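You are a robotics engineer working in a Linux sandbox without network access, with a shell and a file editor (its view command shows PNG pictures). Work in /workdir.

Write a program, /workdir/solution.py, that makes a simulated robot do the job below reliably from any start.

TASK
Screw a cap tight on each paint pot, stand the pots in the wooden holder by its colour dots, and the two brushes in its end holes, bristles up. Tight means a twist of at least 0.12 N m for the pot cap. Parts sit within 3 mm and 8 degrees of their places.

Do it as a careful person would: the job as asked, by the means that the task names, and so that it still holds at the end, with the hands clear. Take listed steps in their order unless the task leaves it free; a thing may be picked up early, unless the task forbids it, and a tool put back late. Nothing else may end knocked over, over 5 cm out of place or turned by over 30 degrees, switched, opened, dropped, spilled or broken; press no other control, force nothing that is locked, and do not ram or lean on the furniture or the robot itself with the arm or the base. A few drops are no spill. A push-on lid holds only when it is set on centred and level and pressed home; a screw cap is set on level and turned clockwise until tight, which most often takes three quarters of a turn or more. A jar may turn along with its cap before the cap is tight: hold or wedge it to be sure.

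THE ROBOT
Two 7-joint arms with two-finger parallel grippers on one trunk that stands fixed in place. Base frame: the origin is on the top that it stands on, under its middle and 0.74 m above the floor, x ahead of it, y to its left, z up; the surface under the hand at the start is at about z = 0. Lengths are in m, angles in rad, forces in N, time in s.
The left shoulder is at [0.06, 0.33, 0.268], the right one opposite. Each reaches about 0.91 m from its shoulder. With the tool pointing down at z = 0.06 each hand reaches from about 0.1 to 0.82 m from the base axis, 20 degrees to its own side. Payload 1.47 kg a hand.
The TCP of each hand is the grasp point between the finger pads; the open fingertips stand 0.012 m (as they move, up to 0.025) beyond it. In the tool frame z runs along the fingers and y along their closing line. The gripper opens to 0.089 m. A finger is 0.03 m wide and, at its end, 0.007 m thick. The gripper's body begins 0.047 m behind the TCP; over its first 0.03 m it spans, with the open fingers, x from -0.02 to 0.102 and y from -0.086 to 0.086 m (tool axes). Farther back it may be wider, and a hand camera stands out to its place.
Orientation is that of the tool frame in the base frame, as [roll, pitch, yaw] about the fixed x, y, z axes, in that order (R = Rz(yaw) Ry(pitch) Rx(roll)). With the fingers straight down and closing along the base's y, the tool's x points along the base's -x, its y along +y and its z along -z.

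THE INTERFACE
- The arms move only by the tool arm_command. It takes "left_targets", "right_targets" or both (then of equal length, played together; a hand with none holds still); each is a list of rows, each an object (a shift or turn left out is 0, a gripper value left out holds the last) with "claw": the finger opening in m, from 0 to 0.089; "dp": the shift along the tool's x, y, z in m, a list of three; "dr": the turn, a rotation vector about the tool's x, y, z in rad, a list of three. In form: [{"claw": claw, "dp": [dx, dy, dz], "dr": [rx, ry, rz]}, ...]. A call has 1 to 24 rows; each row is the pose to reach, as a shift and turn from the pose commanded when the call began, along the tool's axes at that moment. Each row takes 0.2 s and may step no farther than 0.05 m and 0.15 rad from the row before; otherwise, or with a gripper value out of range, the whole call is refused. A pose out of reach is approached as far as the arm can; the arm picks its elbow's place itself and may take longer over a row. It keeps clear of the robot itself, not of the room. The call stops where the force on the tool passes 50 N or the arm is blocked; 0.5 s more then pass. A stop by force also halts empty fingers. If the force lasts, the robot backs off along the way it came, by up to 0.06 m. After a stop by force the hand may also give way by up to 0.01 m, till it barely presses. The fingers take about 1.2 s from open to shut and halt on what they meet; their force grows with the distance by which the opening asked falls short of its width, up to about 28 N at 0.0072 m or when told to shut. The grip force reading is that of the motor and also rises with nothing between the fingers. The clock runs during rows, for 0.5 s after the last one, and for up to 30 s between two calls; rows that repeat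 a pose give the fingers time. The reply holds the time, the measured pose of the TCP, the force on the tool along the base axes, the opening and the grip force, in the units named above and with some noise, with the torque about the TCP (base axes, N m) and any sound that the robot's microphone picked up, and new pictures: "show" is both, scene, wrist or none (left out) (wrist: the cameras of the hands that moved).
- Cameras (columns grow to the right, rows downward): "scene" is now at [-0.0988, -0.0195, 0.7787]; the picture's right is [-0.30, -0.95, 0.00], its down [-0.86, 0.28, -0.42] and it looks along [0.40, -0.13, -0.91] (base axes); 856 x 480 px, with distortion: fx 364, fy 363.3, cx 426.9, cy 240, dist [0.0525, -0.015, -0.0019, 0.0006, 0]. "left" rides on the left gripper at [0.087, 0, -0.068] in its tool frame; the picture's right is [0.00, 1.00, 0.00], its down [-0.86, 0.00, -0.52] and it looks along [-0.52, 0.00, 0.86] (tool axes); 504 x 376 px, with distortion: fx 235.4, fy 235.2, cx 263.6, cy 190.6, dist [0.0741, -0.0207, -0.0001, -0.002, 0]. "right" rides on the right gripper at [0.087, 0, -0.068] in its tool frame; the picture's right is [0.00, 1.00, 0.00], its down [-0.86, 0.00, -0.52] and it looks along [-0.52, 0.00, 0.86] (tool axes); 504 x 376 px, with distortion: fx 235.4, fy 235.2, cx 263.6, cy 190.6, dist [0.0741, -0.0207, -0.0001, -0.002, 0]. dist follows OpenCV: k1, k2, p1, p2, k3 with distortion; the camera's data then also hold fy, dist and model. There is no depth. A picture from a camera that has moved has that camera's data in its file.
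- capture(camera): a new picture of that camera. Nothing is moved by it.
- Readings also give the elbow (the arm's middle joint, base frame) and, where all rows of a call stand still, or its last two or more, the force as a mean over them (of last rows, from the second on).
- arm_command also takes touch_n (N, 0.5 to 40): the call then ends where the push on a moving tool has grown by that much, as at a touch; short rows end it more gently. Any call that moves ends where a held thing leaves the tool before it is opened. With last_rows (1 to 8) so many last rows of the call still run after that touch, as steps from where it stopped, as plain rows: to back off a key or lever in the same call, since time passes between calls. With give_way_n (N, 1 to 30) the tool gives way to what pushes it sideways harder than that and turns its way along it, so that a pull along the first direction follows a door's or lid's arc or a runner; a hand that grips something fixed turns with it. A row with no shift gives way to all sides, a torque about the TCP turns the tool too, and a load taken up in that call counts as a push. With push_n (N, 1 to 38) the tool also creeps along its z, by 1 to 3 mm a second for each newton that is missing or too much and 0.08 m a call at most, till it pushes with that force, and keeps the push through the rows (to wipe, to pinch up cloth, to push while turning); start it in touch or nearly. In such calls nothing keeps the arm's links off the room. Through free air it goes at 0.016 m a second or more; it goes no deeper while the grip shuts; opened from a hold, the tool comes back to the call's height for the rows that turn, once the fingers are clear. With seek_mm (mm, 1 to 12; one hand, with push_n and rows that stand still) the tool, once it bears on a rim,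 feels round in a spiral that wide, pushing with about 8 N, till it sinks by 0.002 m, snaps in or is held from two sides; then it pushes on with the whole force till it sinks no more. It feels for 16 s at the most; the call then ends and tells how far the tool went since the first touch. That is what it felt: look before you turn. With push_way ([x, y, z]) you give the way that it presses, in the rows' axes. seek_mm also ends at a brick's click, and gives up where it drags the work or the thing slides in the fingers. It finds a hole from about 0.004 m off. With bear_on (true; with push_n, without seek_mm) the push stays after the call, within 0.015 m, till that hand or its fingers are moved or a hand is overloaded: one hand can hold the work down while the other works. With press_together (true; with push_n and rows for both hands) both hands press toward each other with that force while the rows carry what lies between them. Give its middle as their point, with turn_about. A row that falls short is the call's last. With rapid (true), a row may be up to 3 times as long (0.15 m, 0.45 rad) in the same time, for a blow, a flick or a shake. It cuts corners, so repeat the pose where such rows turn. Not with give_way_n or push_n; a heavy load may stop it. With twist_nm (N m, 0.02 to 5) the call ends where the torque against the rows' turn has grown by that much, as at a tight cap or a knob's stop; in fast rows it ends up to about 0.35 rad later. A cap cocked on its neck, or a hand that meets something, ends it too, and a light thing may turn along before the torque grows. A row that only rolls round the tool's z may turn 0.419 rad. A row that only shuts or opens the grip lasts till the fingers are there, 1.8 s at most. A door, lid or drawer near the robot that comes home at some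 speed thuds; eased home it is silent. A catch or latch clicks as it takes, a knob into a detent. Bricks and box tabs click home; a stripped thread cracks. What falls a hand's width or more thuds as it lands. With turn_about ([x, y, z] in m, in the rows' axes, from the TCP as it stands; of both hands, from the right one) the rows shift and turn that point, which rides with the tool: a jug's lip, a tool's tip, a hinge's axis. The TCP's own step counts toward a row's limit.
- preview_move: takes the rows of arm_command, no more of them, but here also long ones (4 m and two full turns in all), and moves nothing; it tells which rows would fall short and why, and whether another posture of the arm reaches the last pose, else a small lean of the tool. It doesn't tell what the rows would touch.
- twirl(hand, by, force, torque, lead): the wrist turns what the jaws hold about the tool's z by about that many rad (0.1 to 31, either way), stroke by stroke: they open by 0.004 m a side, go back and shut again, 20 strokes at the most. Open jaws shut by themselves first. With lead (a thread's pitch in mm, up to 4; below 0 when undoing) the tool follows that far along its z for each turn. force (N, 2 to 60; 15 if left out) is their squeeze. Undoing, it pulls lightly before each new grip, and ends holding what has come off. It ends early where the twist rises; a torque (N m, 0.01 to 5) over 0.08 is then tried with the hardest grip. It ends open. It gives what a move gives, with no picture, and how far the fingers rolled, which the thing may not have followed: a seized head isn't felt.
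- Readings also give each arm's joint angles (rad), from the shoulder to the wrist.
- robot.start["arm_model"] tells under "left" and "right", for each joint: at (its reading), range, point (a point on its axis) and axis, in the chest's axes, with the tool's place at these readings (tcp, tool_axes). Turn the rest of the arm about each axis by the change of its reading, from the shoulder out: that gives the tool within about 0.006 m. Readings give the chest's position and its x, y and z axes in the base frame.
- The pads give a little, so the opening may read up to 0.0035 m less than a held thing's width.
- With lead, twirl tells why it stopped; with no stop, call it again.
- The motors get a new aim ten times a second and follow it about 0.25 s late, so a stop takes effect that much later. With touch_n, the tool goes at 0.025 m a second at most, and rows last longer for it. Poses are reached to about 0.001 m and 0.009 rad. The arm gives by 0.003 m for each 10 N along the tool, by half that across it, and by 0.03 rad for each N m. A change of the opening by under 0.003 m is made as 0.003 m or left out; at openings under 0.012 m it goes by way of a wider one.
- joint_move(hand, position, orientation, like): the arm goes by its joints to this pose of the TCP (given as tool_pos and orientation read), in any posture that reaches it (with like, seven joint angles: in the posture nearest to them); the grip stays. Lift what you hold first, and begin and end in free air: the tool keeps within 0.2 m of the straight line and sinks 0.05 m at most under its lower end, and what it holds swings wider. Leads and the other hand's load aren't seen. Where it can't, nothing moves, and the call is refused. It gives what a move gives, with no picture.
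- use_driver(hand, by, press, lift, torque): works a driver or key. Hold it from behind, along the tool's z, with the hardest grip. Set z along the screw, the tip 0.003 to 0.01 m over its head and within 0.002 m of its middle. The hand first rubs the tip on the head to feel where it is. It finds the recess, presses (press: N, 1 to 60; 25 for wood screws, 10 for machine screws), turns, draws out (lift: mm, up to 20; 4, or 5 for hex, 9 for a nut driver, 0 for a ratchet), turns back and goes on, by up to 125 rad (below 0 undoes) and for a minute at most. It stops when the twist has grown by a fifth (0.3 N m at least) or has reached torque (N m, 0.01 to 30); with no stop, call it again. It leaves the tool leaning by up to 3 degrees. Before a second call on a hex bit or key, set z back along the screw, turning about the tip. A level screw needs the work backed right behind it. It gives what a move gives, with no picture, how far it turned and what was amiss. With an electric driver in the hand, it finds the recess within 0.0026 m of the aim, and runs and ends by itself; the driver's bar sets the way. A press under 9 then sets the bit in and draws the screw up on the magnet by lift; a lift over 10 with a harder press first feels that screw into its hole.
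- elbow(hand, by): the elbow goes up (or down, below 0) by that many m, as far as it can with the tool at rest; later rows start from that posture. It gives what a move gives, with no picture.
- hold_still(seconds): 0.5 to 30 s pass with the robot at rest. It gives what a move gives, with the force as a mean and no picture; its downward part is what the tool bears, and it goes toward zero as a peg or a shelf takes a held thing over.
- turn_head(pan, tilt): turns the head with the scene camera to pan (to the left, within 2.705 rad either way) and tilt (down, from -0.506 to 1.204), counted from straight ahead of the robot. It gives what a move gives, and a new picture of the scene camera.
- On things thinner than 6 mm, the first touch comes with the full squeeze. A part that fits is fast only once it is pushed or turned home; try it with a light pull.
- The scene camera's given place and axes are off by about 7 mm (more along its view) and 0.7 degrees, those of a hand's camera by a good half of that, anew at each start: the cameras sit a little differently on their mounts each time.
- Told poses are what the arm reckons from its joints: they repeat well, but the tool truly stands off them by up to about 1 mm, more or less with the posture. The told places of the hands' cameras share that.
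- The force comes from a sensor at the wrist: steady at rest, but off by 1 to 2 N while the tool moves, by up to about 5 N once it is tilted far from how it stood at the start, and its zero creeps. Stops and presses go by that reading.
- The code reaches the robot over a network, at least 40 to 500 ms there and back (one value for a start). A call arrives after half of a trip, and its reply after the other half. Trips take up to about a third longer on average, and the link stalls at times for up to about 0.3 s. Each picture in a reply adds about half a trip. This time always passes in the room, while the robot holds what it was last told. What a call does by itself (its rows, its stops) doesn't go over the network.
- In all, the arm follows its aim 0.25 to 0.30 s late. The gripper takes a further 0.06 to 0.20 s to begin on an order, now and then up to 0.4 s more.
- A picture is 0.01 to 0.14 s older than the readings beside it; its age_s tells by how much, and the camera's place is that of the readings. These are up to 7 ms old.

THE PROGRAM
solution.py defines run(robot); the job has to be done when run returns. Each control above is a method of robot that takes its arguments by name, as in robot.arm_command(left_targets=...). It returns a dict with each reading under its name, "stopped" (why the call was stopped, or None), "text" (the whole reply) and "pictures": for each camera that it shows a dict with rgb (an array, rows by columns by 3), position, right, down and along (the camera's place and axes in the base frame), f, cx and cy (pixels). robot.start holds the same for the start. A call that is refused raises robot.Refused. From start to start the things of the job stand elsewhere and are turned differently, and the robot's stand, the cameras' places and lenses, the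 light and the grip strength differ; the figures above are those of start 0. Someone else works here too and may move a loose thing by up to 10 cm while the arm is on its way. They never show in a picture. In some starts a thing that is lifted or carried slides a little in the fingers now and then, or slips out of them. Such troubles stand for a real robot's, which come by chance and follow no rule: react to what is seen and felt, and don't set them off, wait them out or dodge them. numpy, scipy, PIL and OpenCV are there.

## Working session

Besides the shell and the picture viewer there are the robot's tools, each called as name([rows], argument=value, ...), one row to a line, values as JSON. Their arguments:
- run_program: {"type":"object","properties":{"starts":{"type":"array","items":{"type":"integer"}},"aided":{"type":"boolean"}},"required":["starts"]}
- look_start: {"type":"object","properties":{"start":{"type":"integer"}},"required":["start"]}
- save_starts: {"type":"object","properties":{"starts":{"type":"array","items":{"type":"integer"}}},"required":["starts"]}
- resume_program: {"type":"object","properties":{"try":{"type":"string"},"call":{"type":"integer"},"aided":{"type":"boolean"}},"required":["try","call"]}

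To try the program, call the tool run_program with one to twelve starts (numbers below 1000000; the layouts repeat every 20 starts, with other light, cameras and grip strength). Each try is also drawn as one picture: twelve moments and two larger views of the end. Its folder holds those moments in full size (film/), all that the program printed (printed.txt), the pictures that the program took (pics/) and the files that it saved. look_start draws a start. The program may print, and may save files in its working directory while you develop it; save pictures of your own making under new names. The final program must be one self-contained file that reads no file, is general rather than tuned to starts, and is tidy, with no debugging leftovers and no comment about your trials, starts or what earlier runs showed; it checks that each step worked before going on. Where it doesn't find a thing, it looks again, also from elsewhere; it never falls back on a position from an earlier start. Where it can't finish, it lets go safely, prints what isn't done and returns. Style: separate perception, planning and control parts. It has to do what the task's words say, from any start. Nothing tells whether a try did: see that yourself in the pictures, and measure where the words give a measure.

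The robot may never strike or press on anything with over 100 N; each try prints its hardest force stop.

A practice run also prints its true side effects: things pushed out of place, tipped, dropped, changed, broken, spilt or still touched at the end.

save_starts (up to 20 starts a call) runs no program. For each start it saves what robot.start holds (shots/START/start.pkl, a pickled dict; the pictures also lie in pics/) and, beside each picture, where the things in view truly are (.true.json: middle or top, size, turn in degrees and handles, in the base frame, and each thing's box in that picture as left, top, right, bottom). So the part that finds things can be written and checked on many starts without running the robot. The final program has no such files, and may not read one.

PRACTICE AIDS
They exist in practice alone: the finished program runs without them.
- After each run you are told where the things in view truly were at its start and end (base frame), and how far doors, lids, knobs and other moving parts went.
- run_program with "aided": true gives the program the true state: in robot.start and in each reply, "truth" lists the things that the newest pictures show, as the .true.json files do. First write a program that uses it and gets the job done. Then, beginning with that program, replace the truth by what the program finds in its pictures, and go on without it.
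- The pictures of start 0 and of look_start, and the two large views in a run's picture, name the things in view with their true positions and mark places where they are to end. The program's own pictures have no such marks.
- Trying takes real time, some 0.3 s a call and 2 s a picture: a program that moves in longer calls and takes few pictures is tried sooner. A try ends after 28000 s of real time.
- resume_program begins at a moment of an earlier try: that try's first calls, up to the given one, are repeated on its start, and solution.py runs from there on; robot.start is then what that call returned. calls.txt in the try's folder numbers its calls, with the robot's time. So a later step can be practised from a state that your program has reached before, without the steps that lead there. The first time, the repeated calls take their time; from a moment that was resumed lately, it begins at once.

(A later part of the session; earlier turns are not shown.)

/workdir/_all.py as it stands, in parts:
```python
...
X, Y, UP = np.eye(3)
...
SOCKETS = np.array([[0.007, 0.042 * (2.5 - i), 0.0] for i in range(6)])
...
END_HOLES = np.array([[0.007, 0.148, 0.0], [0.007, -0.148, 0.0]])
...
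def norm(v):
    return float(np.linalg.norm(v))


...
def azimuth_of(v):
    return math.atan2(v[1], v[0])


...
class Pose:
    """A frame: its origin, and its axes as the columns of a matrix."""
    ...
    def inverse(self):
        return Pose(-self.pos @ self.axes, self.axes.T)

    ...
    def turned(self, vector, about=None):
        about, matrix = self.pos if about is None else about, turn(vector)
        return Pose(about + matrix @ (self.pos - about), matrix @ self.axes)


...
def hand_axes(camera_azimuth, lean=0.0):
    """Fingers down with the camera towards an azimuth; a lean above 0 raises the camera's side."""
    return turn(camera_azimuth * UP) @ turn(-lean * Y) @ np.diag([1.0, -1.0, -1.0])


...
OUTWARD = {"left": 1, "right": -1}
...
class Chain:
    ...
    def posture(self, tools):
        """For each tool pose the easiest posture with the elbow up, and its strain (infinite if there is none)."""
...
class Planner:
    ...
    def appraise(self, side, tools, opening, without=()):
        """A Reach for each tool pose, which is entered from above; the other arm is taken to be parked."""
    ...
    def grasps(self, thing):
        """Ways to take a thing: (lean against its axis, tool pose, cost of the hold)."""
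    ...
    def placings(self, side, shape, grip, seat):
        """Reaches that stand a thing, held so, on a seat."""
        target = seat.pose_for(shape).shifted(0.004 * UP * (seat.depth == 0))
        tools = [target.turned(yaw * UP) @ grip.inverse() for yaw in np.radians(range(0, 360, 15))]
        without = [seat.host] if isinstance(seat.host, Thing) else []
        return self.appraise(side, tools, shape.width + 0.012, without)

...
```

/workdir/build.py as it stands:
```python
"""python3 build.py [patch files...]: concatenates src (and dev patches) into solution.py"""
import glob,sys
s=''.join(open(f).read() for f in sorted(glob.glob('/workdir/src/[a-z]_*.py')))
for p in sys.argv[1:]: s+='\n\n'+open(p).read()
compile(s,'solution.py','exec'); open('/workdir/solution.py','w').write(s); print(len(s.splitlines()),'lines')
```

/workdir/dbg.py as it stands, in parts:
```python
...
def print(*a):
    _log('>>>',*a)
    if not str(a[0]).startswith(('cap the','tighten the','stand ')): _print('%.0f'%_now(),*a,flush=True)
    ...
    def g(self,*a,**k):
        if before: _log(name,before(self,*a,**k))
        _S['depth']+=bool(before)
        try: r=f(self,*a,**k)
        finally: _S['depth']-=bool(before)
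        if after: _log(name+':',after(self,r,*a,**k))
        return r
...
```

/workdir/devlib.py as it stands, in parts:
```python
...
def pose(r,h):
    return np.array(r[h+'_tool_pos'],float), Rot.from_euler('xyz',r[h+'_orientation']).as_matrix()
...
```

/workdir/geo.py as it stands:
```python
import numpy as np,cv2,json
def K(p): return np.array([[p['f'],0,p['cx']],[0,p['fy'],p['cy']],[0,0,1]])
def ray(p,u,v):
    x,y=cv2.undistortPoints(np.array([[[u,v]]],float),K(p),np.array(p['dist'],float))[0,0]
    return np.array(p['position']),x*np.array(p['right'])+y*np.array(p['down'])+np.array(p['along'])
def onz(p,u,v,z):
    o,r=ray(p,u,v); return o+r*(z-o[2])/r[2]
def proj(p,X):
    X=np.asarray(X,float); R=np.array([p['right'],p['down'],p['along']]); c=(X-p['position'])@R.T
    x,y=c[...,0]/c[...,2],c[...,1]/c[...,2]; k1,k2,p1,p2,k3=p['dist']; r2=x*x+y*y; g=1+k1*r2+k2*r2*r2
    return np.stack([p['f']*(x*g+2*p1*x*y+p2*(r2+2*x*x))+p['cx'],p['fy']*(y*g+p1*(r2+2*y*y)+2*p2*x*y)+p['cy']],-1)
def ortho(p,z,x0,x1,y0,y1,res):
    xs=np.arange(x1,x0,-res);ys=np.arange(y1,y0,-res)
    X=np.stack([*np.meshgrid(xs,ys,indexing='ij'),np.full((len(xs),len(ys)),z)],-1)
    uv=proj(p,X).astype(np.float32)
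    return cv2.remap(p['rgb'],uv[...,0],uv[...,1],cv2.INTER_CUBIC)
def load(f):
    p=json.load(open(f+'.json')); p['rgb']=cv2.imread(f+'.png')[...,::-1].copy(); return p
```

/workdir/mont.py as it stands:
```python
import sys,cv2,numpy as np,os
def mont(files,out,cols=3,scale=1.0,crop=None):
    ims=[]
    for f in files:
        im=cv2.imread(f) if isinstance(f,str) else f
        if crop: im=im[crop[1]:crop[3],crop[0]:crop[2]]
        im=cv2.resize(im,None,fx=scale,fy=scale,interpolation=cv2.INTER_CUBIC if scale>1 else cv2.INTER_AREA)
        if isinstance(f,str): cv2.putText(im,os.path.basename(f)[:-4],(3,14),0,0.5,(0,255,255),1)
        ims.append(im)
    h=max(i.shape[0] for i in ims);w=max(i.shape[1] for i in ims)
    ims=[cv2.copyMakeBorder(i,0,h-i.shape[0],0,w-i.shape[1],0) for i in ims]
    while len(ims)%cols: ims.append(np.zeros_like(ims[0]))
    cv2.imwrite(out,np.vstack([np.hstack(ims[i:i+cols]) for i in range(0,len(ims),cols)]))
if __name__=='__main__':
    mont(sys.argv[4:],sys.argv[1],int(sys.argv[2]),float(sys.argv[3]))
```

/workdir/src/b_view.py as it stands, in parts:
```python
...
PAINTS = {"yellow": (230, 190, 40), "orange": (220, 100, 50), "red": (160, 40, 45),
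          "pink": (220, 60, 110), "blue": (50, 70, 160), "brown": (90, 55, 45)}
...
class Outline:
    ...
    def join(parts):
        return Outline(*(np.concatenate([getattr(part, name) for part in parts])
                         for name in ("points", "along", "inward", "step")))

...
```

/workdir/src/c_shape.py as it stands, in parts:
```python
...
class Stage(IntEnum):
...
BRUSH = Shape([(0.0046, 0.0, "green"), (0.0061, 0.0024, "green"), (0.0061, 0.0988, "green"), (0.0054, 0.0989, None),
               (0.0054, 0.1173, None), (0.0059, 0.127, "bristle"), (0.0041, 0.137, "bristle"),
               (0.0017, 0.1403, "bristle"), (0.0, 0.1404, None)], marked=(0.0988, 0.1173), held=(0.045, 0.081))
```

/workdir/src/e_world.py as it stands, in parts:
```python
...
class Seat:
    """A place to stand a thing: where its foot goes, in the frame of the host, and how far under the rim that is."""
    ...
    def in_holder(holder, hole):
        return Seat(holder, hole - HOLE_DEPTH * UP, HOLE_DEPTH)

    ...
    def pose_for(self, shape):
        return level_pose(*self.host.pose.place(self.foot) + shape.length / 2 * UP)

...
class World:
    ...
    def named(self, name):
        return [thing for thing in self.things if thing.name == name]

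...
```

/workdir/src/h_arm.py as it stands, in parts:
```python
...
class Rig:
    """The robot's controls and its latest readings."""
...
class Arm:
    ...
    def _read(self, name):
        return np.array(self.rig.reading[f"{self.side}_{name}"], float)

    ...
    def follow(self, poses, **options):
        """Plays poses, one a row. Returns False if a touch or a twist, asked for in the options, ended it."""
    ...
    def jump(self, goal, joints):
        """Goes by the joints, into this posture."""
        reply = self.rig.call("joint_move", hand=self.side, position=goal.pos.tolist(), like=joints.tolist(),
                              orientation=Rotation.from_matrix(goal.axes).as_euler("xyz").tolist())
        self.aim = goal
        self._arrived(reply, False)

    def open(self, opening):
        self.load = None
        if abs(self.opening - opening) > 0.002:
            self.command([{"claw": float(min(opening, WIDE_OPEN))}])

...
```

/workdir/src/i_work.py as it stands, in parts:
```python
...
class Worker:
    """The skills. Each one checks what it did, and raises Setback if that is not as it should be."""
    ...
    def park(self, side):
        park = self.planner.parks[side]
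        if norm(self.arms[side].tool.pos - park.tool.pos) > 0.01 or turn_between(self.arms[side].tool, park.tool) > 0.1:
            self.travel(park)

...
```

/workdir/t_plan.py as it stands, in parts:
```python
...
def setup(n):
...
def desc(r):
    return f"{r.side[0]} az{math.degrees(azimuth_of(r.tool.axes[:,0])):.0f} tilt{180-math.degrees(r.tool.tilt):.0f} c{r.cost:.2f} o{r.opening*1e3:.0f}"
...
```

View /workdir/m.png

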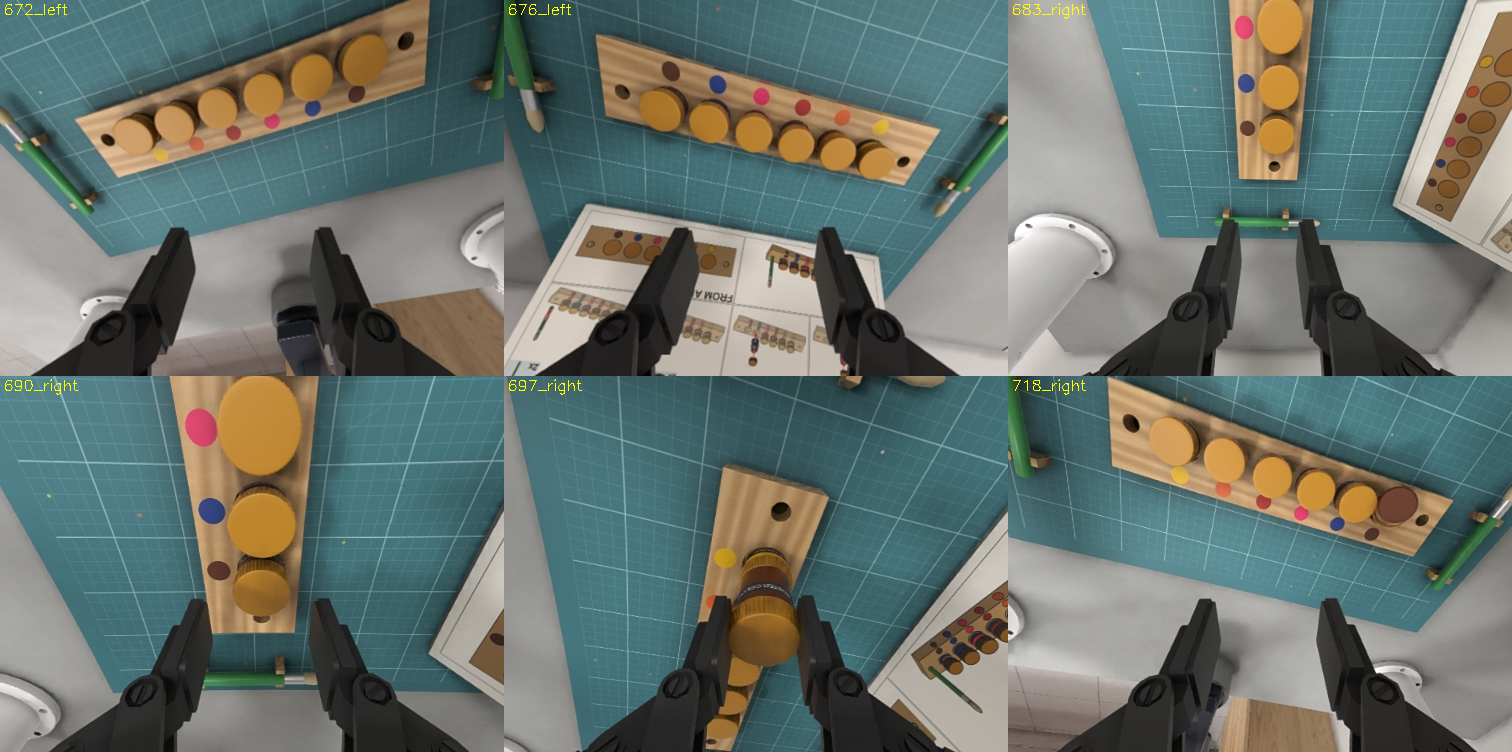

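```bash
cd /workdir; grep -n "run_down" runs/013_start0/log.txt | head -3; sed -n 56,72p runs/013_start0/log.txt | cut -c1-170; head -c 1500 runs/013_start0/calls.txt | head -5; awk 'NR>=66 && NR<=92' runs/013_start0/calls.txt | cut -c1-100 | tr '\n' ';'; ls runs/013_start22/pics/*.png | sed 's/.*\///' | awk -F_ '$1>490 && $1<525' | tr '\n' ' '; ls runs/013_start9/pics/*.png | sed 's/.*\///' | awk -F_ '$1>40 && $1<60' | tr '\n' ' '
```

```text
63: 105.5 #59  run_down 
99: 192.1 #101  run_down 
  93.7 #49    lower: True off [ 0.4 -1.1  2.7] F [0.  0.  0.5]
  93.7 #49    let_go 
  96.0 #51  >>> tighten the yellow pot
  96.0 #51  take 
  96.0 #51    travel l [ 410.1 -161.3   68.6] az80 tilt0 c1.16 o42 q[ 1.   0.6  0.   1.6 -0.   0.9  2.3]
 100.9 #56    track: yellow pot1 [ 410.9 -164.8   34.1] t0 err [ 0.9 -0.8 -0. ] tilt 0
 105.5 #59    clasp: left 0.0340 tool [ 411.1 -165.    68.9]
 105.5 #59  run_down 
 112.5 #62    take_again 
 118.0 #66      clasp: left 0.0340 tool [ 410.9 -165.    68.5]
 125.0 #69    take_again 
 130.8 #73  >>> setback while trying to tighten the yellow pot: the left fingers shut to 0.0000 m, not on what was meant
 130.8 #73  clear_hands 
 133.2 #75  survey 
 133.2 #75    travel l [340.1 390.  250. ] az0 tilt0 c0.00 o88 q[-0.2 -0.7  0.   2.6  0.   1.3 -0.2]
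 138.3 #78    travel l [307.3   4.3 210. ] az52 tilt0 c0.12 o88 q[ 0.9 -0.2  0.   2.3  0.   1.   1.8]
 141.6 #80    travel l [ 267.3 -125.7  210. ] az-17 tilt0 c0.06 o88 q[1.1 0.1 0.  2.  0.  1.1 0.8]
1 3.3 s joint_move
2 7.4 s joint_move
3 7.5 s capture
4 11.8 s joint_move
5 11.9 s capture
66 118.0 s arm_command;67 123.1 s arm_command;68 124.1 s arm_command;69 125.0 s arm_command;70 126.0 s arm_command;71 128.3 s arm_command;72 129.1 s arm_command;73 130.8 s arm_command;74 132.2 s arm_command;75 133.2 s arm_command;76 134.6 s arm_command;77 138.3 s joint_move;78 138.4 s capture;79 141.6 s joint_move;80 141.7 s capture;81 143.7 s joint_move;82 143.8 s capture;83 146.4 s joint_move;84 146.6 s capture;85 148.8 s joint_move;86 148.9 s capture;87 151.7 s joint_move;88 154.7 s joint_move;89 154.8 s capture;90 157.5 s arm_command;91 157.6 s capture;92 160.5 s joint_move;491_right.png 493_right.png 496_right.png 513_right.png 523_right.png 047_left.png 049_left.png 051_left.png 
```

```bash
cd /workdir; cat > p_drift.py <<'E'
def run(robot):
    np.set_printoptions(precision=2,suppress=True,linewidth=200)
    w=Worker(robot)
    for s in w.arms: w.park(s)
    def st(a,tag): print(tag,'%.1f'%w.rig.reading['time'],a.joints,a._read('elbow'),'off %.1f'%(1e3*norm(a.tool.pos-a.aim.pos)))
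    for side,pos,az0 in (('left',[0.411,-0.165,0.16],80),('left',[0.40,0.1,0.16],100)):
        a=w.arms[side]; ch=w.planner.chains[side]
        tool=Pose(np.array(pos),hand_axes(math.radians(az0)))
        q=ch.posture([tool])[0][0]; a.jump(tool,q); st(a,'start')
        for i in range(4):
            a.follow([a.aim]*10); st(a,'still')
            if i==0: break
        for i in range(8):
            a.follow([a.aim.turned(-0.14*k*UP) for k in range(1,5)]); st(a,'cw')
        for i in range(4):
            a.follow([a.aim.turned(0.28*k*UP) for k in range(1,5)]); st(a,'ccw')
        a.jump(tool,q); st(a,'reset')
        a.follow([a.aim.turned(-0.14*k*UP) for k in range(1,21)]); st(a,'CW')
        a.follow([a.aim.turned(0.35*k*UP) for k in range(1,9)]); st(a,'CCW')
        a.follow([a.aim.turned(-0.14*k*UP) for k in range(1,21)]); st(a,'CW')
        a.follow([a.aim.turned(0.35*k*UP) for k in range(1,9)]); st(a,'CCW')
E
python3 build.py p_drift.py
```

```text
1852 lines
```

run_program(starts=[0], aided=true)

```text
start 0: the program ran to its end; ended at 83 s after 40 calls; force stops 0; side effects: none; picture: runs/014_start0/film.png
truly, at the start (base frame, m): paint pot middle [0.409, -0.159, 0.031], turned -90.0 degrees; paint pot middle [0.406, 0.054, 0.031], turned 86.0 degrees; paint pot middle [0.395, -0.312, 0.031], turned 163.0 degrees; paint pot middle [0.409, -0.091, 0.031], turned -80.0 degrees; paint pot middle [0.409, -0.228, 0.031], turned -103.0 degrees; paint pot middle [0.389, -0.009, 0.031], turned -54.0 degrees; chubby brush middle [0.308, 0.11, 0.025], turned -90.0 degrees; chubby brush middle [0.308, -0.36, 0.025], turned -90.0 degrees; pot cap middle [0.1, 0.038, 0.007], turned -102.0 degrees; pot cap middle [0.214, -0.023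, 0.016], turned 130.0 degrees; pot cap middle [0.156, -0.115, 0.016], turned -64.0 degrees; pot cap middle [0.159, -0.193, 0.016], turned 94.0 degrees; pot cap middle [0.239, -0.24, 0.016], turned 5.0 degrees; pot cap middle [0.179, -0.282, 0.016], turned 6.0 degrees; paints leaflet middle [0.571, -0.125, 0.142], turned -90.0 degrees; paint holder middle [0.307, -0.125, 0.021], turned -90.0 degrees
truly, at the end (base frame, m): paint pot middle [0.409, -0.159, 0.031], turned -90.0 degrees; paint pot middle [0.406, 0.054, 0.031], turned 86.0 degrees; paint pot middle [0.395, -0.312, 0.031], turned 163.0 degrees; paint pot middle [0.409, -0.091, 0.031], turned -80.0 degrees; paint pot middle [0.409, -0.228, 0.031], turned -103.0 degrees; paint pot middle [0.389, -0.009, 0.031], turned -54.0 degrees; chubby brush middle [0.308, 0.11, 0.025], turned -90.0 degrees; chubby brush middle [0.308, -0.36, 0.025], turned -90.0 degrees; pot cap middle [0.1, 0.038, 0.007], turned -102.0 degrees; pot cap middle [0.214, -0.023, 0.016], turned 130.0 degrees; pot cap middle [0.156, -0.115, 0.016], turned -64.0 degrees; pot cap middle [0.159, -0.193, 0.016], turned 94.0 degrees; pot cap middle [0.239, -0.24, 0.016], turned 5.0 degrees; pot cap middle [0.179, -0.282, 0.016], turned 6.0 degrees; paints project board middle [0.412, -0.125, 0.013], turned -90.0 degrees; paint holder middle [0.307, -0.125, 0.021], turned -90.0 degrees
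49] off 0.4
cw 21.1 [ 0.59  0.57  0.47  1.52 -0.28  1.12 -0.28] [0.21 0.2  0.49] off 0.4
cw 22.5 [ 0.52  0.59  0.57  1.52 -0.34  1.13 -0.81] [0.22 0.21 0.49] off 0.8
cw 24.0 [ 0.45  0.62  0.67  1.51 -0.4   1.15 -1.33] [0.23 0.21 0.48] off 0.3
cw 25.4 [ 0.39  0.65  0.76  1.51 -0.47  1.17 -1.85] [0.24 0.22 0.48] off 0.2
ccw 26.9 [ 0.53  0.59  0.56  1.52 -0.33  1.13 -0.81] [0.22 0.21 0.49] off 0.7
ccw 28.3 [ 0.67  0.55  0.36  1.53 -0.2   1.1   0.24] [0.2  0.2  0.49] off 0.3
ccw 29.8 [ 0.82  0.52  0.17  1.53 -0.09  1.09  1.29] [0.18 0.18 0.5 ] off 0.5
ccw 31.2 [ 0.97  0.52 -0.02  1.53  0.01  1.09  2.35] [0.17 0.17 0.5 ] off 0.5
reset 32.1 [ 0.97  0.52 -0.02  1.54  0.01  1.08  2.34] [0.17 0.17 0.5 ] off 0.5
CW 36.8 [ 0.6   0.56  0.45  1.53 -0.26  1.11 -0.29] [0.21 0.2  0.49] off 0.7
CCW 39.0 [ 0.97  0.52 -0.02  1.53  0.02  1.09  2.34] [0.17 0.17 0.5 ] off 0.6
CW 43.7 [ 0.61  0.56  0.45  1.52 -0.26  1.11 -0.29] [0.21 0.2  0.49] off 0.6
CCW 45.9 [ 0.98  0.52 -0.03  1.53  0.02  1.09  2.34] [0.17 0.17 0.5 ] off 0.8
start 47.9 [ 0.63 -0.11 -0.03  2.37 -0.01  0.88  2.35] [0.08 0.32 0.56] off 0.5
still 50.5 [ 0.63 -0.1  -0.03  2.37 -0.01  0.88  2.35] [0.08 0.32 0.56] off 0.3
cw 52.0 [ 0.65 -0.1  -0.05  2.37 -0.01  0.88  1.79] [0.08 0.32 0.56] off 0.4
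cw 53.4 [ 0.67 -0.11 -0.07  2.37 -0.01  0.88  1.23] [0.08 0.32 0.56] off 0.1
cw 54.9 [ 0.68 -0.11 -0.09  2.37 -0.02  0.88  0.67] [0.08 0.32 0.56] off 0.5
cw 56.3 [ 0.7  -0.11 -0.11  2.37 -0.02  0.88  0.11] [0.08 0.32 0.57] off 0.5
cw 57.8 [ 0.72 -0.11 -0.13  2.37 -0.02  0.88 -0.45] [0.08 0.32 0.56] off 0.6
cw 59.2 [ 0.74 -0.11 -0.15  2.37 -0.02  0.88 -1.01] [0.08 0.32 0.56] off 0.6
cw 60.7 [ 0.76 -0.11 -0.17  2.37 -0.02  0.88 -1.56] [0.08 0.32 0.57] off 0.4
cw 62.1 [ 0.79 -0.11 -0.19  2.37 -0.02  0.88 -2.13] [0.08 0.32 0.56] off 0.4
ccw 63.6 [ 0.7  -0.11 -0.11  2.37 -0.02  0.88 -1.01] [0.08 0.32 0.57] off 0.4
ccw 65.2 [ 0.63 -0.11 -0.03  2.37 -0.01  0.88  0.11] [0.08 0.32 0.56] off 0.4
ccw 66.7 [ 0.55 -0.11  0.04  2.37  0.    0.88  1.22] [0.08 0.32 0.56] off 0.1
ccw 68.2 [ 0.48 -0.11  0.12  2.37  0.01  0.88  2.33] [0.08 0.32 0.56] off 0.2
reset 69.0 [ 0.48 -0.11  0.12  2.37  0.01  0.88  2.33] [0.08 0.32 0.56] off 0.3
CW 73.8 [ 0.71 -0.11 -0.12  2.37 -0.02  0.88 -0.44] [0.08 0.32 0.56] off 0.7
CCW 76.0 [ 0.52 -0.1   0.08  2.37  0.01  0.89  2.33] [0.08 0.32 0.57] off 0.2
CW 80.7 [ 0.62 -0.11 -0.03  2.37 -0.01  0.88 -0.46] [0.08 0.32 0.57] off 0.7
CCW 83.2 [ 0.56 -0.11  0.03  2.37  0.    0.88  2.34] [0.08 0.32 0.56] off 0.3
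```

```bash
cd /workdir; cat > p_ret.py <<'E'
def run(robot):
    np.set_printoptions(precision=2,suppress=True,linewidth=200)
    robot.start['pictures']={s:robot.capture(camera=s)['pictures'][s] for s in OUTWARD}
    rig=Rig(robot); a=rig.arms['left']
    def pot():
        r=robot.capture(camera='left'); print([x['centre'] for x in r['truth'] if 'paint pot' in x['name'] and abs(x['centre'][1]+0.165)<0.05], a.joints, a.tool.pos*1e3)
    pot(); a.open(0.042); pot()
    ang=(math.radians(80)-azimuth_of(a.aim.axes[:,0]))%math.tau; print(ang)
    aim=a.aim
    a.follow([aim.turned(p*UP) for p in np.linspace(0,ang,math.ceil(ang/STEP)+1)[1:]]); pot()
STEP=0.12
E
python3 build.py p_ret.py
```

```text
1842 lines
```

resume_program(try="013_start0", call=69, aided=true)

```text
start 0: the program ran to its end; ended at 134 s after 8 calls; force stops 0; side effects: pot pink cap is still touched; picture: runs/015_start0/film.png
truly, at the start (base frame, m): paint pot middle [0.409, -0.159, 0.031], turned -90.0 degrees; paint pot middle [0.406, 0.054, 0.031], turned 86.0 degrees; paint pot middle [0.395, -0.312, 0.031], turned 163.0 degrees; paint pot middle [0.409, -0.091, 0.031], turned -80.0 degrees; paint pot middle [0.409, -0.228, 0.031], turned -103.0 degrees; paint pot middle [0.389, -0.009, 0.031], turned -54.0 degrees; chubby brush middle [0.308, 0.11, 0.025], turned -90.0 degrees; chubby brush middle [0.308, -0.36, 0.025], turned -90.0 degrees; pot cap middle [0.1, 0.038, 0.007], turned -102.0 degrees; pot cap middle [0.214, -0.023, 0.016], turned 130.0 degrees; pot cap middle [0.156, -0.115, 0.016], turned -64.0 degrees; pot cap middle [0.159, -0.193, 0.016], turned 94.0 degrees; pot cap middle [0.239, -0.24, 0.016], turned 5.0 degrees; pot cap middle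 [0.179, -0.282, 0.016], turned 6.0 degrees; paints leaflet middle [0.571, -0.125, 0.142], turned -90.0 degrees; paint holder middle [0.307, -0.125, 0.021], turned -90.0 degrees
truly, at the end (base frame, m): paint pot middle [0.424, -0.14, 0.031], turned -148.0 degrees; paint pot middle [0.406, 0.054, 0.031], turned 86.0 degrees; paint pot middle [0.395, -0.312, 0.031], turned 163.0 degrees; paint pot middle [0.409, -0.091, 0.031], turned -80.0 degrees; paint pot middle [0.409, -0.228, 0.031], turned -103.0 degrees; paint pot middle [0.389, -0.009, 0.031], turned -54.0 degrees; chubby brush middle [0.308, 0.11, 0.025], turned -90.0 degrees; chubby brush middle [0.308, -0.36, 0.025], turned -90.0 degrees; pot cap middle [0.1, 0.038, 0.007], turned -102.0 degrees; pot cap middle [0.214, -0.023, 0.016], turned 130.0 degrees; pot cap middle [0.156, -0.115, 0.016], turned -64.0 degrees; pot cap middle [0.424, -0.14, 0.052], turned -125.0 degrees; pot cap middle [0.239, -0.24, 0.016], turned 5.0 degrees; pot cap middle [0.179, -0.282, 0.016], turned 6.0 degrees; paints project board middle [0.412, -0.125, 0.013], turned -90.0 degrees; paint holder middle [0.307, -0.125, 0.021], turned -90.0 degrees
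[[0.409, -0.176, 0.031]] [ 0.49  0.73  0.59  1.6  -0.47  0.95 -0.51] [ 411.1 -165.1   67.9]
[[0.409, -0.176, 0.031]] [ 0.49  0.74  0.59  1.6  -0.47  0.95 -0.51] [ 411.  -165.4   67. ]
3.139263401595464
[[0.424, -0.14, 0.031]] [ 0.95  0.64  0.    1.61 -0.    0.89  2.35] [ 411.1 -165.2   67.4]
```

```bash
cd /workdir; sed -i 's/^STEP=0.12/STEP=0.35/' p_ret.py; python3 build.py p_ret.py
```

```text
1842 lines
```

resume_program(try="013_start0", call=62, aided=true)

```text
start 0: the program ran to its end; ended at 118 s after 8 calls; force stops 0; side effects: none; picture: runs/016_start0/film.png
truly, at the start (base frame, m): paint pot middle [0.409, -0.159, 0.031], turned -90.0 degrees; paint pot middle [0.406, 0.054, 0.031], turned 86.0 degrees; paint pot middle [0.395, -0.312, 0.031], turned 163.0 degrees; paint pot middle [0.409, -0.091, 0.031], turned -80.0 degrees; paint pot middle [0.409, -0.228, 0.031], turned -103.0 degrees; paint pot middle [0.389, -0.009, 0.031], turned -54.0 degrees; chubby brush middle [0.308, 0.11, 0.025], turned -90.0 degrees; chubby brush middle [0.308, -0.36, 0.025], turned -90.0 degrees; pot cap middle [0.1, 0.038, 0.007], turned -102.0 degrees; pot cap middle [0.214, -0.023, 0.016], turned 130.0 degrees; pot cap middle [0.156, -0.115, 0.016], turned -64.0 degrees; pot cap middle [0.159, -0.193, 0.016], turned 94.0 degrees; pot cap middle [0.239, -0.24, 0.016], turned 5.0 degrees; pot cap middle [0.179, -0.282, 0.016], turned 6.0 degrees; paints leaflet middle [0.571, -0.125, 0.142], turned -90.0 degrees; paint holder middle [0.307, -0.125, 0.021], turned -90.0 degrees
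truly, at the end (base frame, m): paint pot middle [0.412, -0.169, 0.031], turned -133.0 degrees; paint pot middle [0.406, 0.054, 0.031], turned 86.0 degrees; paint pot middle [0.395, -0.312, 0.031], turned 163.0 degrees; paint pot middle [0.409, -0.091, 0.031], turned -80.0 degrees; paint pot middle [0.409, -0.228, 0.031], turned -103.0 degrees; paint pot middle [0.389, -0.009, 0.031], turned -54.0 degrees; chubby brush middle [0.308, 0.11, 0.025], turned -90.0 degrees; chubby brush middle [0.308, -0.36, 0.025], turned -90.0 degrees; pot cap middle [0.1, 0.038, 0.007], turned -102.0 degrees; pot cap middle [0.214, -0.023, 0.016], turned 130.0 degrees; pot cap middle [0.156, -0.115, 0.016], turned -64.0 degrees; pot cap middle [0.412, -0.169, 0.052], turned -39.0 degrees; pot cap middle [0.239, -0.24, 0.016], turned 5.0 degrees; pot cap middle [0.179, -0.282, 0.016], turned 6.0 degrees; paints project board middle [0.412, -0.125, 0.013], turned -90.0 degrees; paint holder middle [0.307, -0.125, 0.021], turned -90.0 degrees
[[0.41, -0.166, 0.031]] [ 0.49  0.73  0.59  1.6  -0.47  0.95 -0.51] [ 410.9 -165.1   68.1]
[[0.406, -0.166, 0.031]] [ 0.49  0.73  0.59  1.6  -0.47  0.95 -0.51] [ 411.  -164.9   67.9]
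3.1392634015954637
[[0.412, -0.169, 0.031]] [ 0.97  0.64 -0.02  1.61  0.02  0.89  2.34] [ 411.4 -164.7   67.9]
```

```bash
cd /workdir; cat t_plan.py; cat t_dbg.py; cat per.py | head -60; ls
```

```text
from per import *
class FA:
    def __init__(s,q,tool): s.joints=q; s.tool=tool; s.opening=0.05; s.load=None
def setup(n):
    st=pickle.load(open(f'shots/{n}/start.pkl','rb')); T=TRUTH[n]
    b=[x for x in T if 'brush' in x['name']]; H=np.mean([x['centre'] for x in b],0)-[0.001,0,0]
    w=World(); w.mat=Mat(level_pose(H[0]+0.105,H[1],MAT_TOP),0.064); w.holder=Holder(level_pose(H[0],H[1],HOLDER_TOP),list(PAINTS))
    pots=sorted([x for x in T if x['name']=='paint pot'],key=lambda x:-x['centre'][1])
    for p,x in zip(['orange','brown','pink','yellow','blue','red'],pots): w.things.append(Thing(p,level_pose(*x['centre']),Stage.OPEN))
    for x in T:
        if 'cap' in x['name']:
            t=math.radians(x['tilt']); c=np.array(x['centre'])
            if t>0:
                e=H[0]-0.16; d=(0.009/math.sin(t)); c=np.array([e,c[1],0.009])+(0.017-d)*np.array([math.cos(t),0,math.sin(t)])+0.0065*np.array([-math.sin(t),0,math.cos(t)])
            else: c[2]=0.0065+0.009*(c[2]>0.01)
            w.things.append(Thing('cap',Pose.along(c,np.array([-math.sin(t),0,math.cos(t)]))))
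        if 'brush' in x['name']:
            w.things.append(Thing('brush',Pose.along(np.array([*x['centre'][:2],0.0246]),X)))
            w.rests+=[Solid(level_pose(x['centre'][0]-0.071+a,x['centre'][1],0.013),(0.004,0.014,0.013)) for a in (0.012,0.095)]
    arms={s:FA(np.zeros(7),None) for s in OUTWARD}; P=Planner(st,w,arms)
    for s in arms: arms[s].joints=P.parks[s].joints; arms[s].tool=P.parks[s].tool
    return w,P,arms
def desc(r):
    return f"{r.side[0]} az{math.degrees(azimuth_of(r.tool.axes[:,0])):.0f} tilt{180-math.degrees(r.tool.tilt):.0f} c{r.cost:.2f} o{r.opening*1e3:.0f}"
def goto(P,arms,r,rise,low):
    a=arms[r.side]; g=drawn_back(r.tool,r.tool.pos[2]+rise) if not a.load else r.tool.shifted(rise*UP)
    try: q=P.route(r.side,g,r.joints,low); h='h%.2f'%P.chains[r.side].poses(q)[-1].pos[2]+'V'*(len(q)-2)
    except Setback:
        h='NOPATH'; from t_dbg import who; ch=P.chains[r.side]; on=np.r_[hand_spheres(a.opening),load_spheres(a.load.thing.shape,a.load.grip)] if a.load else hand_spheres(a.opening)
        s,e=ch.solve([drawn_back(a.tool,0.14),drawn_back(g,0.14)],[a.joints,r.joints])[0]
        for q in np.linspace(s,e,7): print('NO      ',q,ch.forward(q[None])[0][0]*1e3,who(P,r.side,q,on,arms[OTHER[r.side]].joints))
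    a.joints=P.chains[r.side].solve([g],[r.joints])[0][0]; a.tool=g; return h
def home(P,arms):
    for s in arms: arms[s].joints=P.parks[s].joints; arms[s].tool=P.parks[s].tool; arms[s].load=None
def xfer(w,P,arms,th,seat,relay=True):
    home(P,arms); t=time.time(); pre=f"  {th} {th.pose.pos[:2]*1e3} t{math.degrees(th.pose.tilt):.0f}"
    try: r=P.transfer(th,seat)
    except Setback:
        print(pre,'NO DIRECT'); fs=P.free_seat()
        if not relay or th.name=='brush': return
        xfer(w,P,arms,th,fs,False); return xfer(w,P,arms,th,seat,False)
    h1=goto(P,arms,r,0.06,0.17); arms[r.side].tool=r.tool.shifted(0.04*UP); grip=r.tool.inverse()@th.pose; w.things.remove(th); a=arms[r.side]; a.load=Load(th,grip,r); a.opening=th.shape.width
    pl=cheapest(P.placings(r.side,th.shape,grip,seat),'x'); h2=goto(P,arms,pl,seat.depth+0.022,0.17*(th.name=='brush'))
    th.pose=seat.pose_for(th.shape); w.things.append(th)
    print(pre,desc(r),h1,'g',grip.pos*1e3,'->',desc(pl),h2,pl.joints if th.name=='brush' else '','%.1fs'%(time.time()-t))
if __name__=='__main__':
  np.set_printoptions(precision=1)
  for n in map(int,sys.argv[1:]):
    w,P,arms=setup(n); print('layout',n)
    for paint in PAINTS:
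        pot=w.named(paint)[0]; caps=w.named('cap'); pots=[o for o in w.things if o.stage==Stage.OPEN]
        D=np.array([[norm(c.pose.pos-o.pose.pos) for c in caps] for o in pots]); cap=caps[dict(zip(*linear_sum_assignment(D**2)))[pots.index(pot)]]
        xfer(w,P,arms,cap,Seat.on_pot(pot)); w.things.remove(cap); pot.restage(Stage.CAPPED); home(P,arms)
        r=P.screwing(pot); h=goto(P,arms,r,0.04,0.17); pot.restage(Stage.SCREWED); grip=r.tool.inverse()@pot.pose
        w.things.remove(pot); arms[r.side].load=Load(pot,grip,r); v=P.vise(r.side,pot,grip); h2=goto(P,arms,v,0,0); foot=v.tool.place(grip.pos)-pot.shape.length/2*UP
        sr=P.steadying(OTHER[r.side],foot,0.11); h3=goto(P,arms,sr,0,0.17); w.things.append(pot)
        print('     screw',desc(r),'sweep %.1f'%r.sweep,h,'vise',desc(v),'%.1f'%v.sweep,h2,desc(sr),sr.joints,h3)
    for paint,s in zip(PAINTS,SOCKETS): xfer(w,P,arms,w.named(paint)[0],Seat.in_holder(w.holder,s))
    for b,hh in zip(sorted(w.named('brush'),key=lambda b:-b.pose.pos[1]),END_HOLES): xfer(w,P,arms,b,Seat.in_holder(w.holder,hh))
from t_plan import *
def who(P,side,q,on,oq,without=()):
    c,r=P.chains[side].spheres(q[None],on); c=c[0]; w=P.world; out=[]
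    names=[str(i) if isinstance(i,Thing) else 'holder' for i in (w.holder,*w.things) if i not in without]+['leaflet']+['rest']*len(w.rests)+['post']*3+['col']*2
    for n,s in zip(names,w.solids(without)+w.rests+HEAD_POST+P.chains[OTHER[side]].column):
        d=s.distance(c)-r; out.append((d.min(),n,d.argmin()-len(on)))
    (o,),orr=P.chains[OTHER[side]].spheres(oq[None],np.r_[HAND_BODY,FINGERS_BULK])
    for k,(cc,rr) in enumerate(zip(o,orr)):
        d=np.linalg.norm(c-cc,axis=-1)-rr-r; out.append((d.min(),'oth%d'%(k-len(o)),d.argmin()-len(on)))
    return ' '.join('%s/%d:%.0f'%(n,i,d*1e3) for d,n,i in sorted(out)[:3])
if __name__=='__main__':
  w,P,arms=setup(7)
  cap=min(w.named('cap'),key=lambda c:apart(c.pose.pos,(0.137,-0.27)))
  G=list(P.grasps(cap)); print(len(G)); print(P.parks['right'].joints)
  for side in ['left']:
    tools=[g[1] for g in G]; q,c=P.chains[side].posture(tools)
    gr,gap=P.gaps(side,q,hand_spheres(0.052),P.parks[OTHER[side]].joints,[cap])
    for g,qq,cc,a,b in zip(G,q,c,gr,gap):
        if np.isfinite(cc) and b>-0.03:
            print(side,'lean %.0f az %.0f tilt %.0f'%(np.degrees(g[0]),np.degrees(azimuth_of(g[1].axes[:,0])),180-np.degrees(g[1].tilt)),'weak %.2f'%g[2])
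            for h in (0,0.03,0.06,0.15):
                q2=P.chains[side].solve([g[1].shifted(h*UP)],[qq])[0][0]
                print('    ',h,who(P,side,q2,hand_spheres(0.052),P.parks['right'].joints,[cap]))
"""dev helpers: load the source parts and pictures"""
import glob,json,pickle,re,time,os,sys
exec(compile(''.join(open(f).read() for f in sorted(glob.glob('/workdir/src/[a-z]_*.py'))),'/workdir/_all.py','exec'))
open('/workdir/_all.py','w').write(''.join(open(f).read() for f in sorted(glob.glob('/workdir/src/[a-z]_*.py'))))
import geo
from mont import mont
np.set_printoptions(precision=2,suppress=True,linewidth=200)
TRUTH=pickle.load(open('/workdir/truth20.pkl','rb'))
def tool_of(p):
    A=np.array([p['right'],p['down'],p['along']]); C=np.array([[0,1,0],[-0.8555,0,-0.5178],[-0.5178,0,0.8555]])
    R=A.T@C; return Pose(np.array(p['position'])-R@[0.087,0,-0.068],R)
def load(stem,mount=np.zeros(6),w=0.0888):
    p=geo.load(stem); return View(p,mount,None if 'scene' in stem else tool_of(p),w)
def draw(view,items,S=3,box=None):
    im=cv2.resize(np.clip(view.rgb*1.25,0,255).astype(np.uint8)[...,::-1],None,fx=S,fy=S,interpolation=cv2.INTER_CUBIC); allp=[]
    for f,pose in items:
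        o=f(pose.local(view.pos)); P=pose.place(o.points); px=view.project(P); sh=view.shows(P); allp.append(px)
        for q,h in zip(px,sh): cv2.circle(im,(int((q[0]+0.5)*S),int((q[1]+0.5)*S)),1 if S>2 else 0,(0,255,0) if h else (0,0,255),-1)
    if box:
        c=np.concatenate(allp); c=((c.min(0)+c.max(0))/2*S).astype(int); x=int(np.clip(c[0]-box//2,0,im.shape[1]-box)); y=int(np.clip(c[1]-box//2,0,im.shape[0]-box)); im=im[y:y+box,x:x+box]
    return im
__pycache__
_all.py
build.py
dbg.py
dev2.py
devlib.py
dump.py
dump.txt
ed.py
geo.py
kin.py
m.png
mont.py
mounts.pkl
p_drift.py
p_ret.py
p_stop.py
p_survey.py
per.py
pics
runs
shots
solution.py
src
src_bak1
start0
t_a.py
t_b.py
t_br.py
t_cal.py
t_col.py
t_dbg.py
t_dim.py
t_dim2.py
t_fix.py
t_hold.py
t_ik.py
t_plan.py
t_post.py
t_prof.py
t_sph.py
t_stats.py
t_sv.py
truth20.pkl
view
```

```bash
cd /workdir; cat > t_brush.py <<'E'
from t_dbg import *
np.set_printoptions(precision=1)
for n in map(int,sys.argv[1:]):
    w,P,arms=setup(n); print('layout',n,w.holder.pose.pos*1e3)
    w.things=[t for t in w.things if t.name!='cap']
    for paint,s in zip(PAINTS,SOCKETS):
        p=w.named(paint)[0]; p.stage=Stage.SCREWED; p.pose=Seat.in_holder(w.holder,s).pose_for(p.shape)
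    for b,hh in zip(sorted(w.named('brush'),key=lambda b:-b.pose.pos[1]),END_HOLES):
        seat=Seat.in_holder(w.holder,hh); G=list(P.grasps(b))
        for side in arms:
            picks=P.appraise(side,[g[1] for g in G],0.03,[b])
            for lean in sorted({g[0] for g in G}):
                L=[(p.cost+g[2],p,g) for p,g in zip(picks,G) if g[0]==lean]; c,p,g=min(L,key=lambda x:x[0])
                w.things.remove(b); pl=P.placings(side,b.shape,g[1].inverse()@b.pose,seat); w.things.append(b)
                pl=sorted(pl,key=lambda r:r.cost)[:3]
                print(' ','%+.0f'%np.sign(hh[1]),side,'lean %.0f'%np.degrees(lean),desc(p),p.joints,'->',' | '.join(desc(r)+str(r.joints) for r in pl if np.isfinite(r.cost)))
        b.pose=seat.pose_for(BRUSH)
E
python3 t_brush.py 2 9 0 | cut -c1-250
```

```text
layout 2 [357. -25.  33.]
  +1 left lean 65 l az0 tilt25 c0.54 o30 [0.3 0.2 0.  2.4 0.2 1.  0.2] -> l az-120 tilt65 c1.78 o24[ 0.   0.4  0.   2.3  0.9  1.4 -2.7] | l az-135 tilt65 c1.79 o24[ 0.1  0.5  0.   2.1  0.8  1.5 -2.7] | l az-105 tilt65 c1.82 o24[-0.   0.3  0.   2.5  1
  +1 left lean 75 l az0 tilt15 c0.35 o30 [0.3 0.1 0.  2.6 0.1 0.8 0.2] -> l az-135 tilt75 c2.07 o24[ 0.   0.6  0.   2.   0.8  1.7 -2.8] | l az-120 tilt75 c2.12 o24[-0.   0.5  0.   2.2  1.   1.5 -2.8] | l az-105 tilt75 c2.23 o24[-0.1  0.4  0.   2.4  1
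  +1 right lean 65 r az7 tilt29 c0.73 o30 [0.9 0.8 0.  1.5 0.6 1.  0.5] -> r az-45 tilt65 c1.51 o24[ 1.4  0.9  0.   1.3 -0.9  1.7  2.4] | r az120 tilt65 c1.57 o24[ 0.6  0.5  0.   2.   1.4  1.2 -2.5] | r az135 tilt65 c1.59 o24[ 0.6  0.7  0.   1.8  1.1
  +1 right lean 75 r az0 tilt15 c0.44 o30 [1.  0.8 0.  1.4 0.2 1.1 0.9] -> r az120 tilt75 c2.00 o24[ 0.5  0.6  0.   2.   1.4  1.3 -2.6] | r az0 tilt75 c2.29 o24[ 1.4  0.6  0.   2.1 -1.6  1.3  2.7] | r az30 tilt75 c2.77 o24[ 1.2  0.4  0.   2.4 -2.3  1
  -1 left lean 65 l az-7 tilt29 c0.75 o30 [0.9 0.9 0.  1.2 0.6 1.1 0.6] -> l az-120 tilt65 c1.53 o24[ 0.7  0.6  0.   1.9  1.4  1.1 -2.5] | l az-135 tilt65 c1.55 o24[ 0.6  0.8  0.   1.7  1.2  1.3 -2.4] | l az-105 tilt65 c1.60 o24[ 0.7  0.5  0.   2.1  
  -1 left lean 75 l az-4 tilt21 c0.57 o30 [1.  0.8 0.  1.4 0.5 0.9 0.7] -> l az-120 tilt75 c1.90 o24[ 0.6  0.7  0.   1.9  1.5  1.3 -2.6] | l az-15 tilt75 c2.28 o24[ 1.4  0.6  0.   2.1 -1.9  1.1  2.7] | l az-30 tilt75 c2.65 o24[ 1.3  0.5  0.   2.3 -2.
  -1 right lean 65 r az0 tilt25 c0.53 o30 [0.2 0.2 0.  2.4 0.1 1.  0.1] -> r az120 tilt65 c1.83 o24[-0.1  0.4  0.   2.3  0.8  1.4 -2.8] | r az105 tilt65 c1.85 o24[-0.2  0.3  0.   2.5  1.   1.3 -2.8] | r az135 tilt65 c1.86 o24[-0.   0.5  0.   2.1  0.7
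  -1 right lean 75 r az0 tilt15 c0.34 o30 [0.2 0.  0.  2.6 0.1 0.8 0.1] -> r az135 tilt75 c2.14 o24[-0.1  0.6  0.   2.   0.7  1.7 -2.8] | r az120 tilt75 c2.15 o24[-0.1  0.5  0.   2.2  0.9  1.6 -2.8] | r az105 tilt75 c2.24 o24[-0.2  0.4  0.   2.4  1. 
layout 9 [357. -75.  33.]
  +1 left lean 65 l az0 tilt25 c0.54 o30 [0.4 0.2 0.  2.3 0.2 1.  0.3] -> l az-135 tilt65 c1.72 o24[ 0.2  0.5  0.   2.1  0.9  1.5 -2.7] | l az-120 tilt65 c1.73 o24[ 0.2  0.4  0.   2.3  1.   1.3 -2.7] | l az-150 tilt65 c1.76 o24[ 0.3  0.6  0.   1.9  0
  +1 left lean 75 l az0 tilt15 c0.35 o30 [0.5 0.1 0.  2.5 0.2 0.8 0.3] -> l az-135 tilt75 c2.01 o24[ 0.2  0.6  0.   2.   0.9  1.6 -2.7] | l az-120 tilt75 c2.08 o24[ 0.1  0.5  0.   2.2  1.1  1.5 -2.8] | l az-150 tilt75 c2.15 o24[ 0.2  0.8  0.   1.7  0
  +1 right lean 65 r az0 tilt25 c0.63 o30 [0.9 0.8 0.  1.4 0.4 1.2 0.7] -> r az-45 tilt65 c1.57 o24[ 1.3  0.8  0.   1.6 -0.9  1.6  2.5] | r az120 tilt65 c1.59 o24[ 0.5  0.5  0.   2.1  1.3  1.2 -2.6] | r az-30 tilt65 c1.59 o24[ 1.4  0.6  0.   1.9 -1.1
  +1 right lean 75 r az0 tilt15 c0.43 o30 [1.  0.7 0.  1.6 0.3 1.  0.8] -> r az-45 tilt75 c1.80 o24[ 1.4  0.9  0.   1.5 -0.9  1.7  2.5] | r az-60 tilt75 c1.96 o24[ 1.3  1.1  0.   1.1 -0.8  2.   2.5] | r az120 tilt75 c2.06 o24[ 0.4  0.6  0.   2.1  1.4
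  -1 left lean 65 l az0 tilt25 cinf o30 [1.  1.2 0.  0.7 0.4 1.4 0.9] -> l az-120 tilt65 c1.47 o24[ 0.7  0.7  0.   1.8  1.5  1.1 -2.4] | l az-135 tilt65 c1.53 o24[ 0.7  0.8  0.   1.5  1.2  1.3 -2.3] | l az-105 tilt65 c1.57 o24[ 0.8  0.6  0.   2.   1.
  -1 left lean 75 l az-4 tilt21 c0.70 o30 [1.  1.  0.  1.2 0.4 1.  0.8] -> l az-120 tilt75 c1.84 o24[ 0.7  0.8  0.   1.8  1.6  1.3 -2.5] | l az-15 tilt75 c2.13 o24[ 1.4  0.7  0.   2.  -1.8  1.1  2.6] | l az-30 tilt75 c2.47 o24[ 1.3  0.6  0.   2.1 -2.
  -1 right lean 65 r az0 tilt25 c0.52 o30 [0.1 0.1 0.  2.5 0.  1.  0. ] -> r az105 tilt65 c1.87 o24[-0.3  0.3  0.   2.4  0.9  1.4 -2.8] | r az120 tilt65 c1.88 o24[-0.2  0.4  0.   2.2  0.7  1.5 -2.8] | r az90 tilt65 c1.91 o24[-0.4  0.2  0.   2.6  1.1 
  -1 right lean 75 r az0 tilt15 c0.34 o30 [0.1 0.  0.  2.6 0.  0.8 0. ] -> r az120 tilt75 c2.18 o24[-0.3  0.5  0.   2.1  0.8  1.6 -2.8] | r az135 tilt75 c2.20 o24[-0.2  0.6  0.   2.   0.6  1.8 -2.8] | r az105 tilt75 c2.23 o24[-0.4  0.4  0.   2.3  0.9
layout 0 [ 307. -125.   33.]
  +1 left lean 65 l az0 tilt25 c0.56 o30 [0.6 0.2 0.  2.4 0.3 0.9 0.4] -> l az-135 tilt65 c1.73 o24[ 0.3  0.4  0.   2.2  1.   1.4 -2.7] | l az-150 tilt65 c1.73 o24[ 0.4  0.5  0.   2.   0.8  1.5 -2.7] | l az-120 tilt65 c1.77 o24[ 0.3  0.3  0.   2.4  1
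  +1 left lean 75 l az0 tilt15 c0.36 o30 [0.7 0.1 0.  2.6 0.2 0.7 0.5] -> l az-135 tilt75 c2.05 o24[ 0.3  0.6  0.   2.1  1.   1.5 -2.8] | l az-150 tilt75 c2.16 o24[ 0.4  0.7  0.   1.9  0.8  1.7 -2.7] | l az-120 tilt75 c2.17 o24[ 0.3  0.4  0.   2.4  1
  +1 right lean 65 r az0 tilt25 c0.62 o30 [0.9 0.6 0.  1.8 0.4 1.1 0.7] -> r az120 tilt65 c1.73 o24[ 0.4  0.3  0.   2.4  1.3  1.2 -2.7] | r az-60 tilt65 c1.75 o24[ 1.3  0.8  0.   1.6 -0.7  1.7  2.6] | r az135 tilt65 c1.77 o24[ 0.4  0.5  0.   2.2  1.1
  +1 right lean 75 r az0 tilt15 c0.43 o30 [1.  0.5 0.  2.  0.3 0.9 0.8] -> r az-60 tilt75 c1.95 o24[ 1.4  0.9  0.   1.5 -0.7  1.9  2.7] | r az-75 tilt75 c2.05 o24[ 1.3  1.   0.   1.2 -0.6  2.1  2.7] | r az120 tilt75 c2.25 o24[ 0.4  0.5  0.   2.3  1.3
  -1 left lean 65 l az0 tilt25 cinf o30 [1.1 1.2 0.  0.7 0.4 1.4 1. ] -> l az-120 tilt65 c1.48 o24[ 0.9  0.7  0.   1.8  1.6  1.  -2.4] | l az-135 tilt65 c1.54 o24[ 0.8  0.8  0.   1.5  1.3  1.2 -2.3] | l az-105 tilt65 c1.60 o24[ 1.   0.6  0.   1.9  1.
  -1 left lean 75 l az-4 tilt21 c1.22 o30 [1.1 1.1 0.  1.  0.4 1.  0.9] -> l az-120 tilt75 c1.86 o24[ 0.8  0.8  0.   1.8  1.7  1.2 -2.5] | l az-45 tilt75 c2.67 o24[ 1.3  0.6  0.   2.1 -2.5  0.9  2.8] | l az-30 tilt75 c3.82 o24[ 1.4  0.6  0.   2.  -2.
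  -1 right lean 65 r az0 tilt25 c0.52 o30 [-0.1  0.   0.   2.6 -0.   0.9 -0.1] -> r az105 tilt65 c2.02 o24[-0.5  0.2  0.   2.5  0.7  1.4 -2.8] | r az90 tilt65 c2.03 o24[-0.6  0.1  0.   2.7  0.9  1.3 -2.8] | r az120 tilt65 c2.05 o24[-0.4  0.3  0.   2.
  -1 right lean 75 r az0 tilt15 c0.47 o30 [-0.1 -0.1  0.   2.8 -0.   0.7 -0.1] -> r az120 tilt75 c2.36 o24[-0.4  0.5  0.   2.3  0.6  1.6 -2.9] | r az105 tilt75 c2.38 o24[-0.5  0.4  0.   2.4  0.7  1.5 -2.9] | r az135 tilt75 c2.40 o24[-0.3  0.6  0.   2
```

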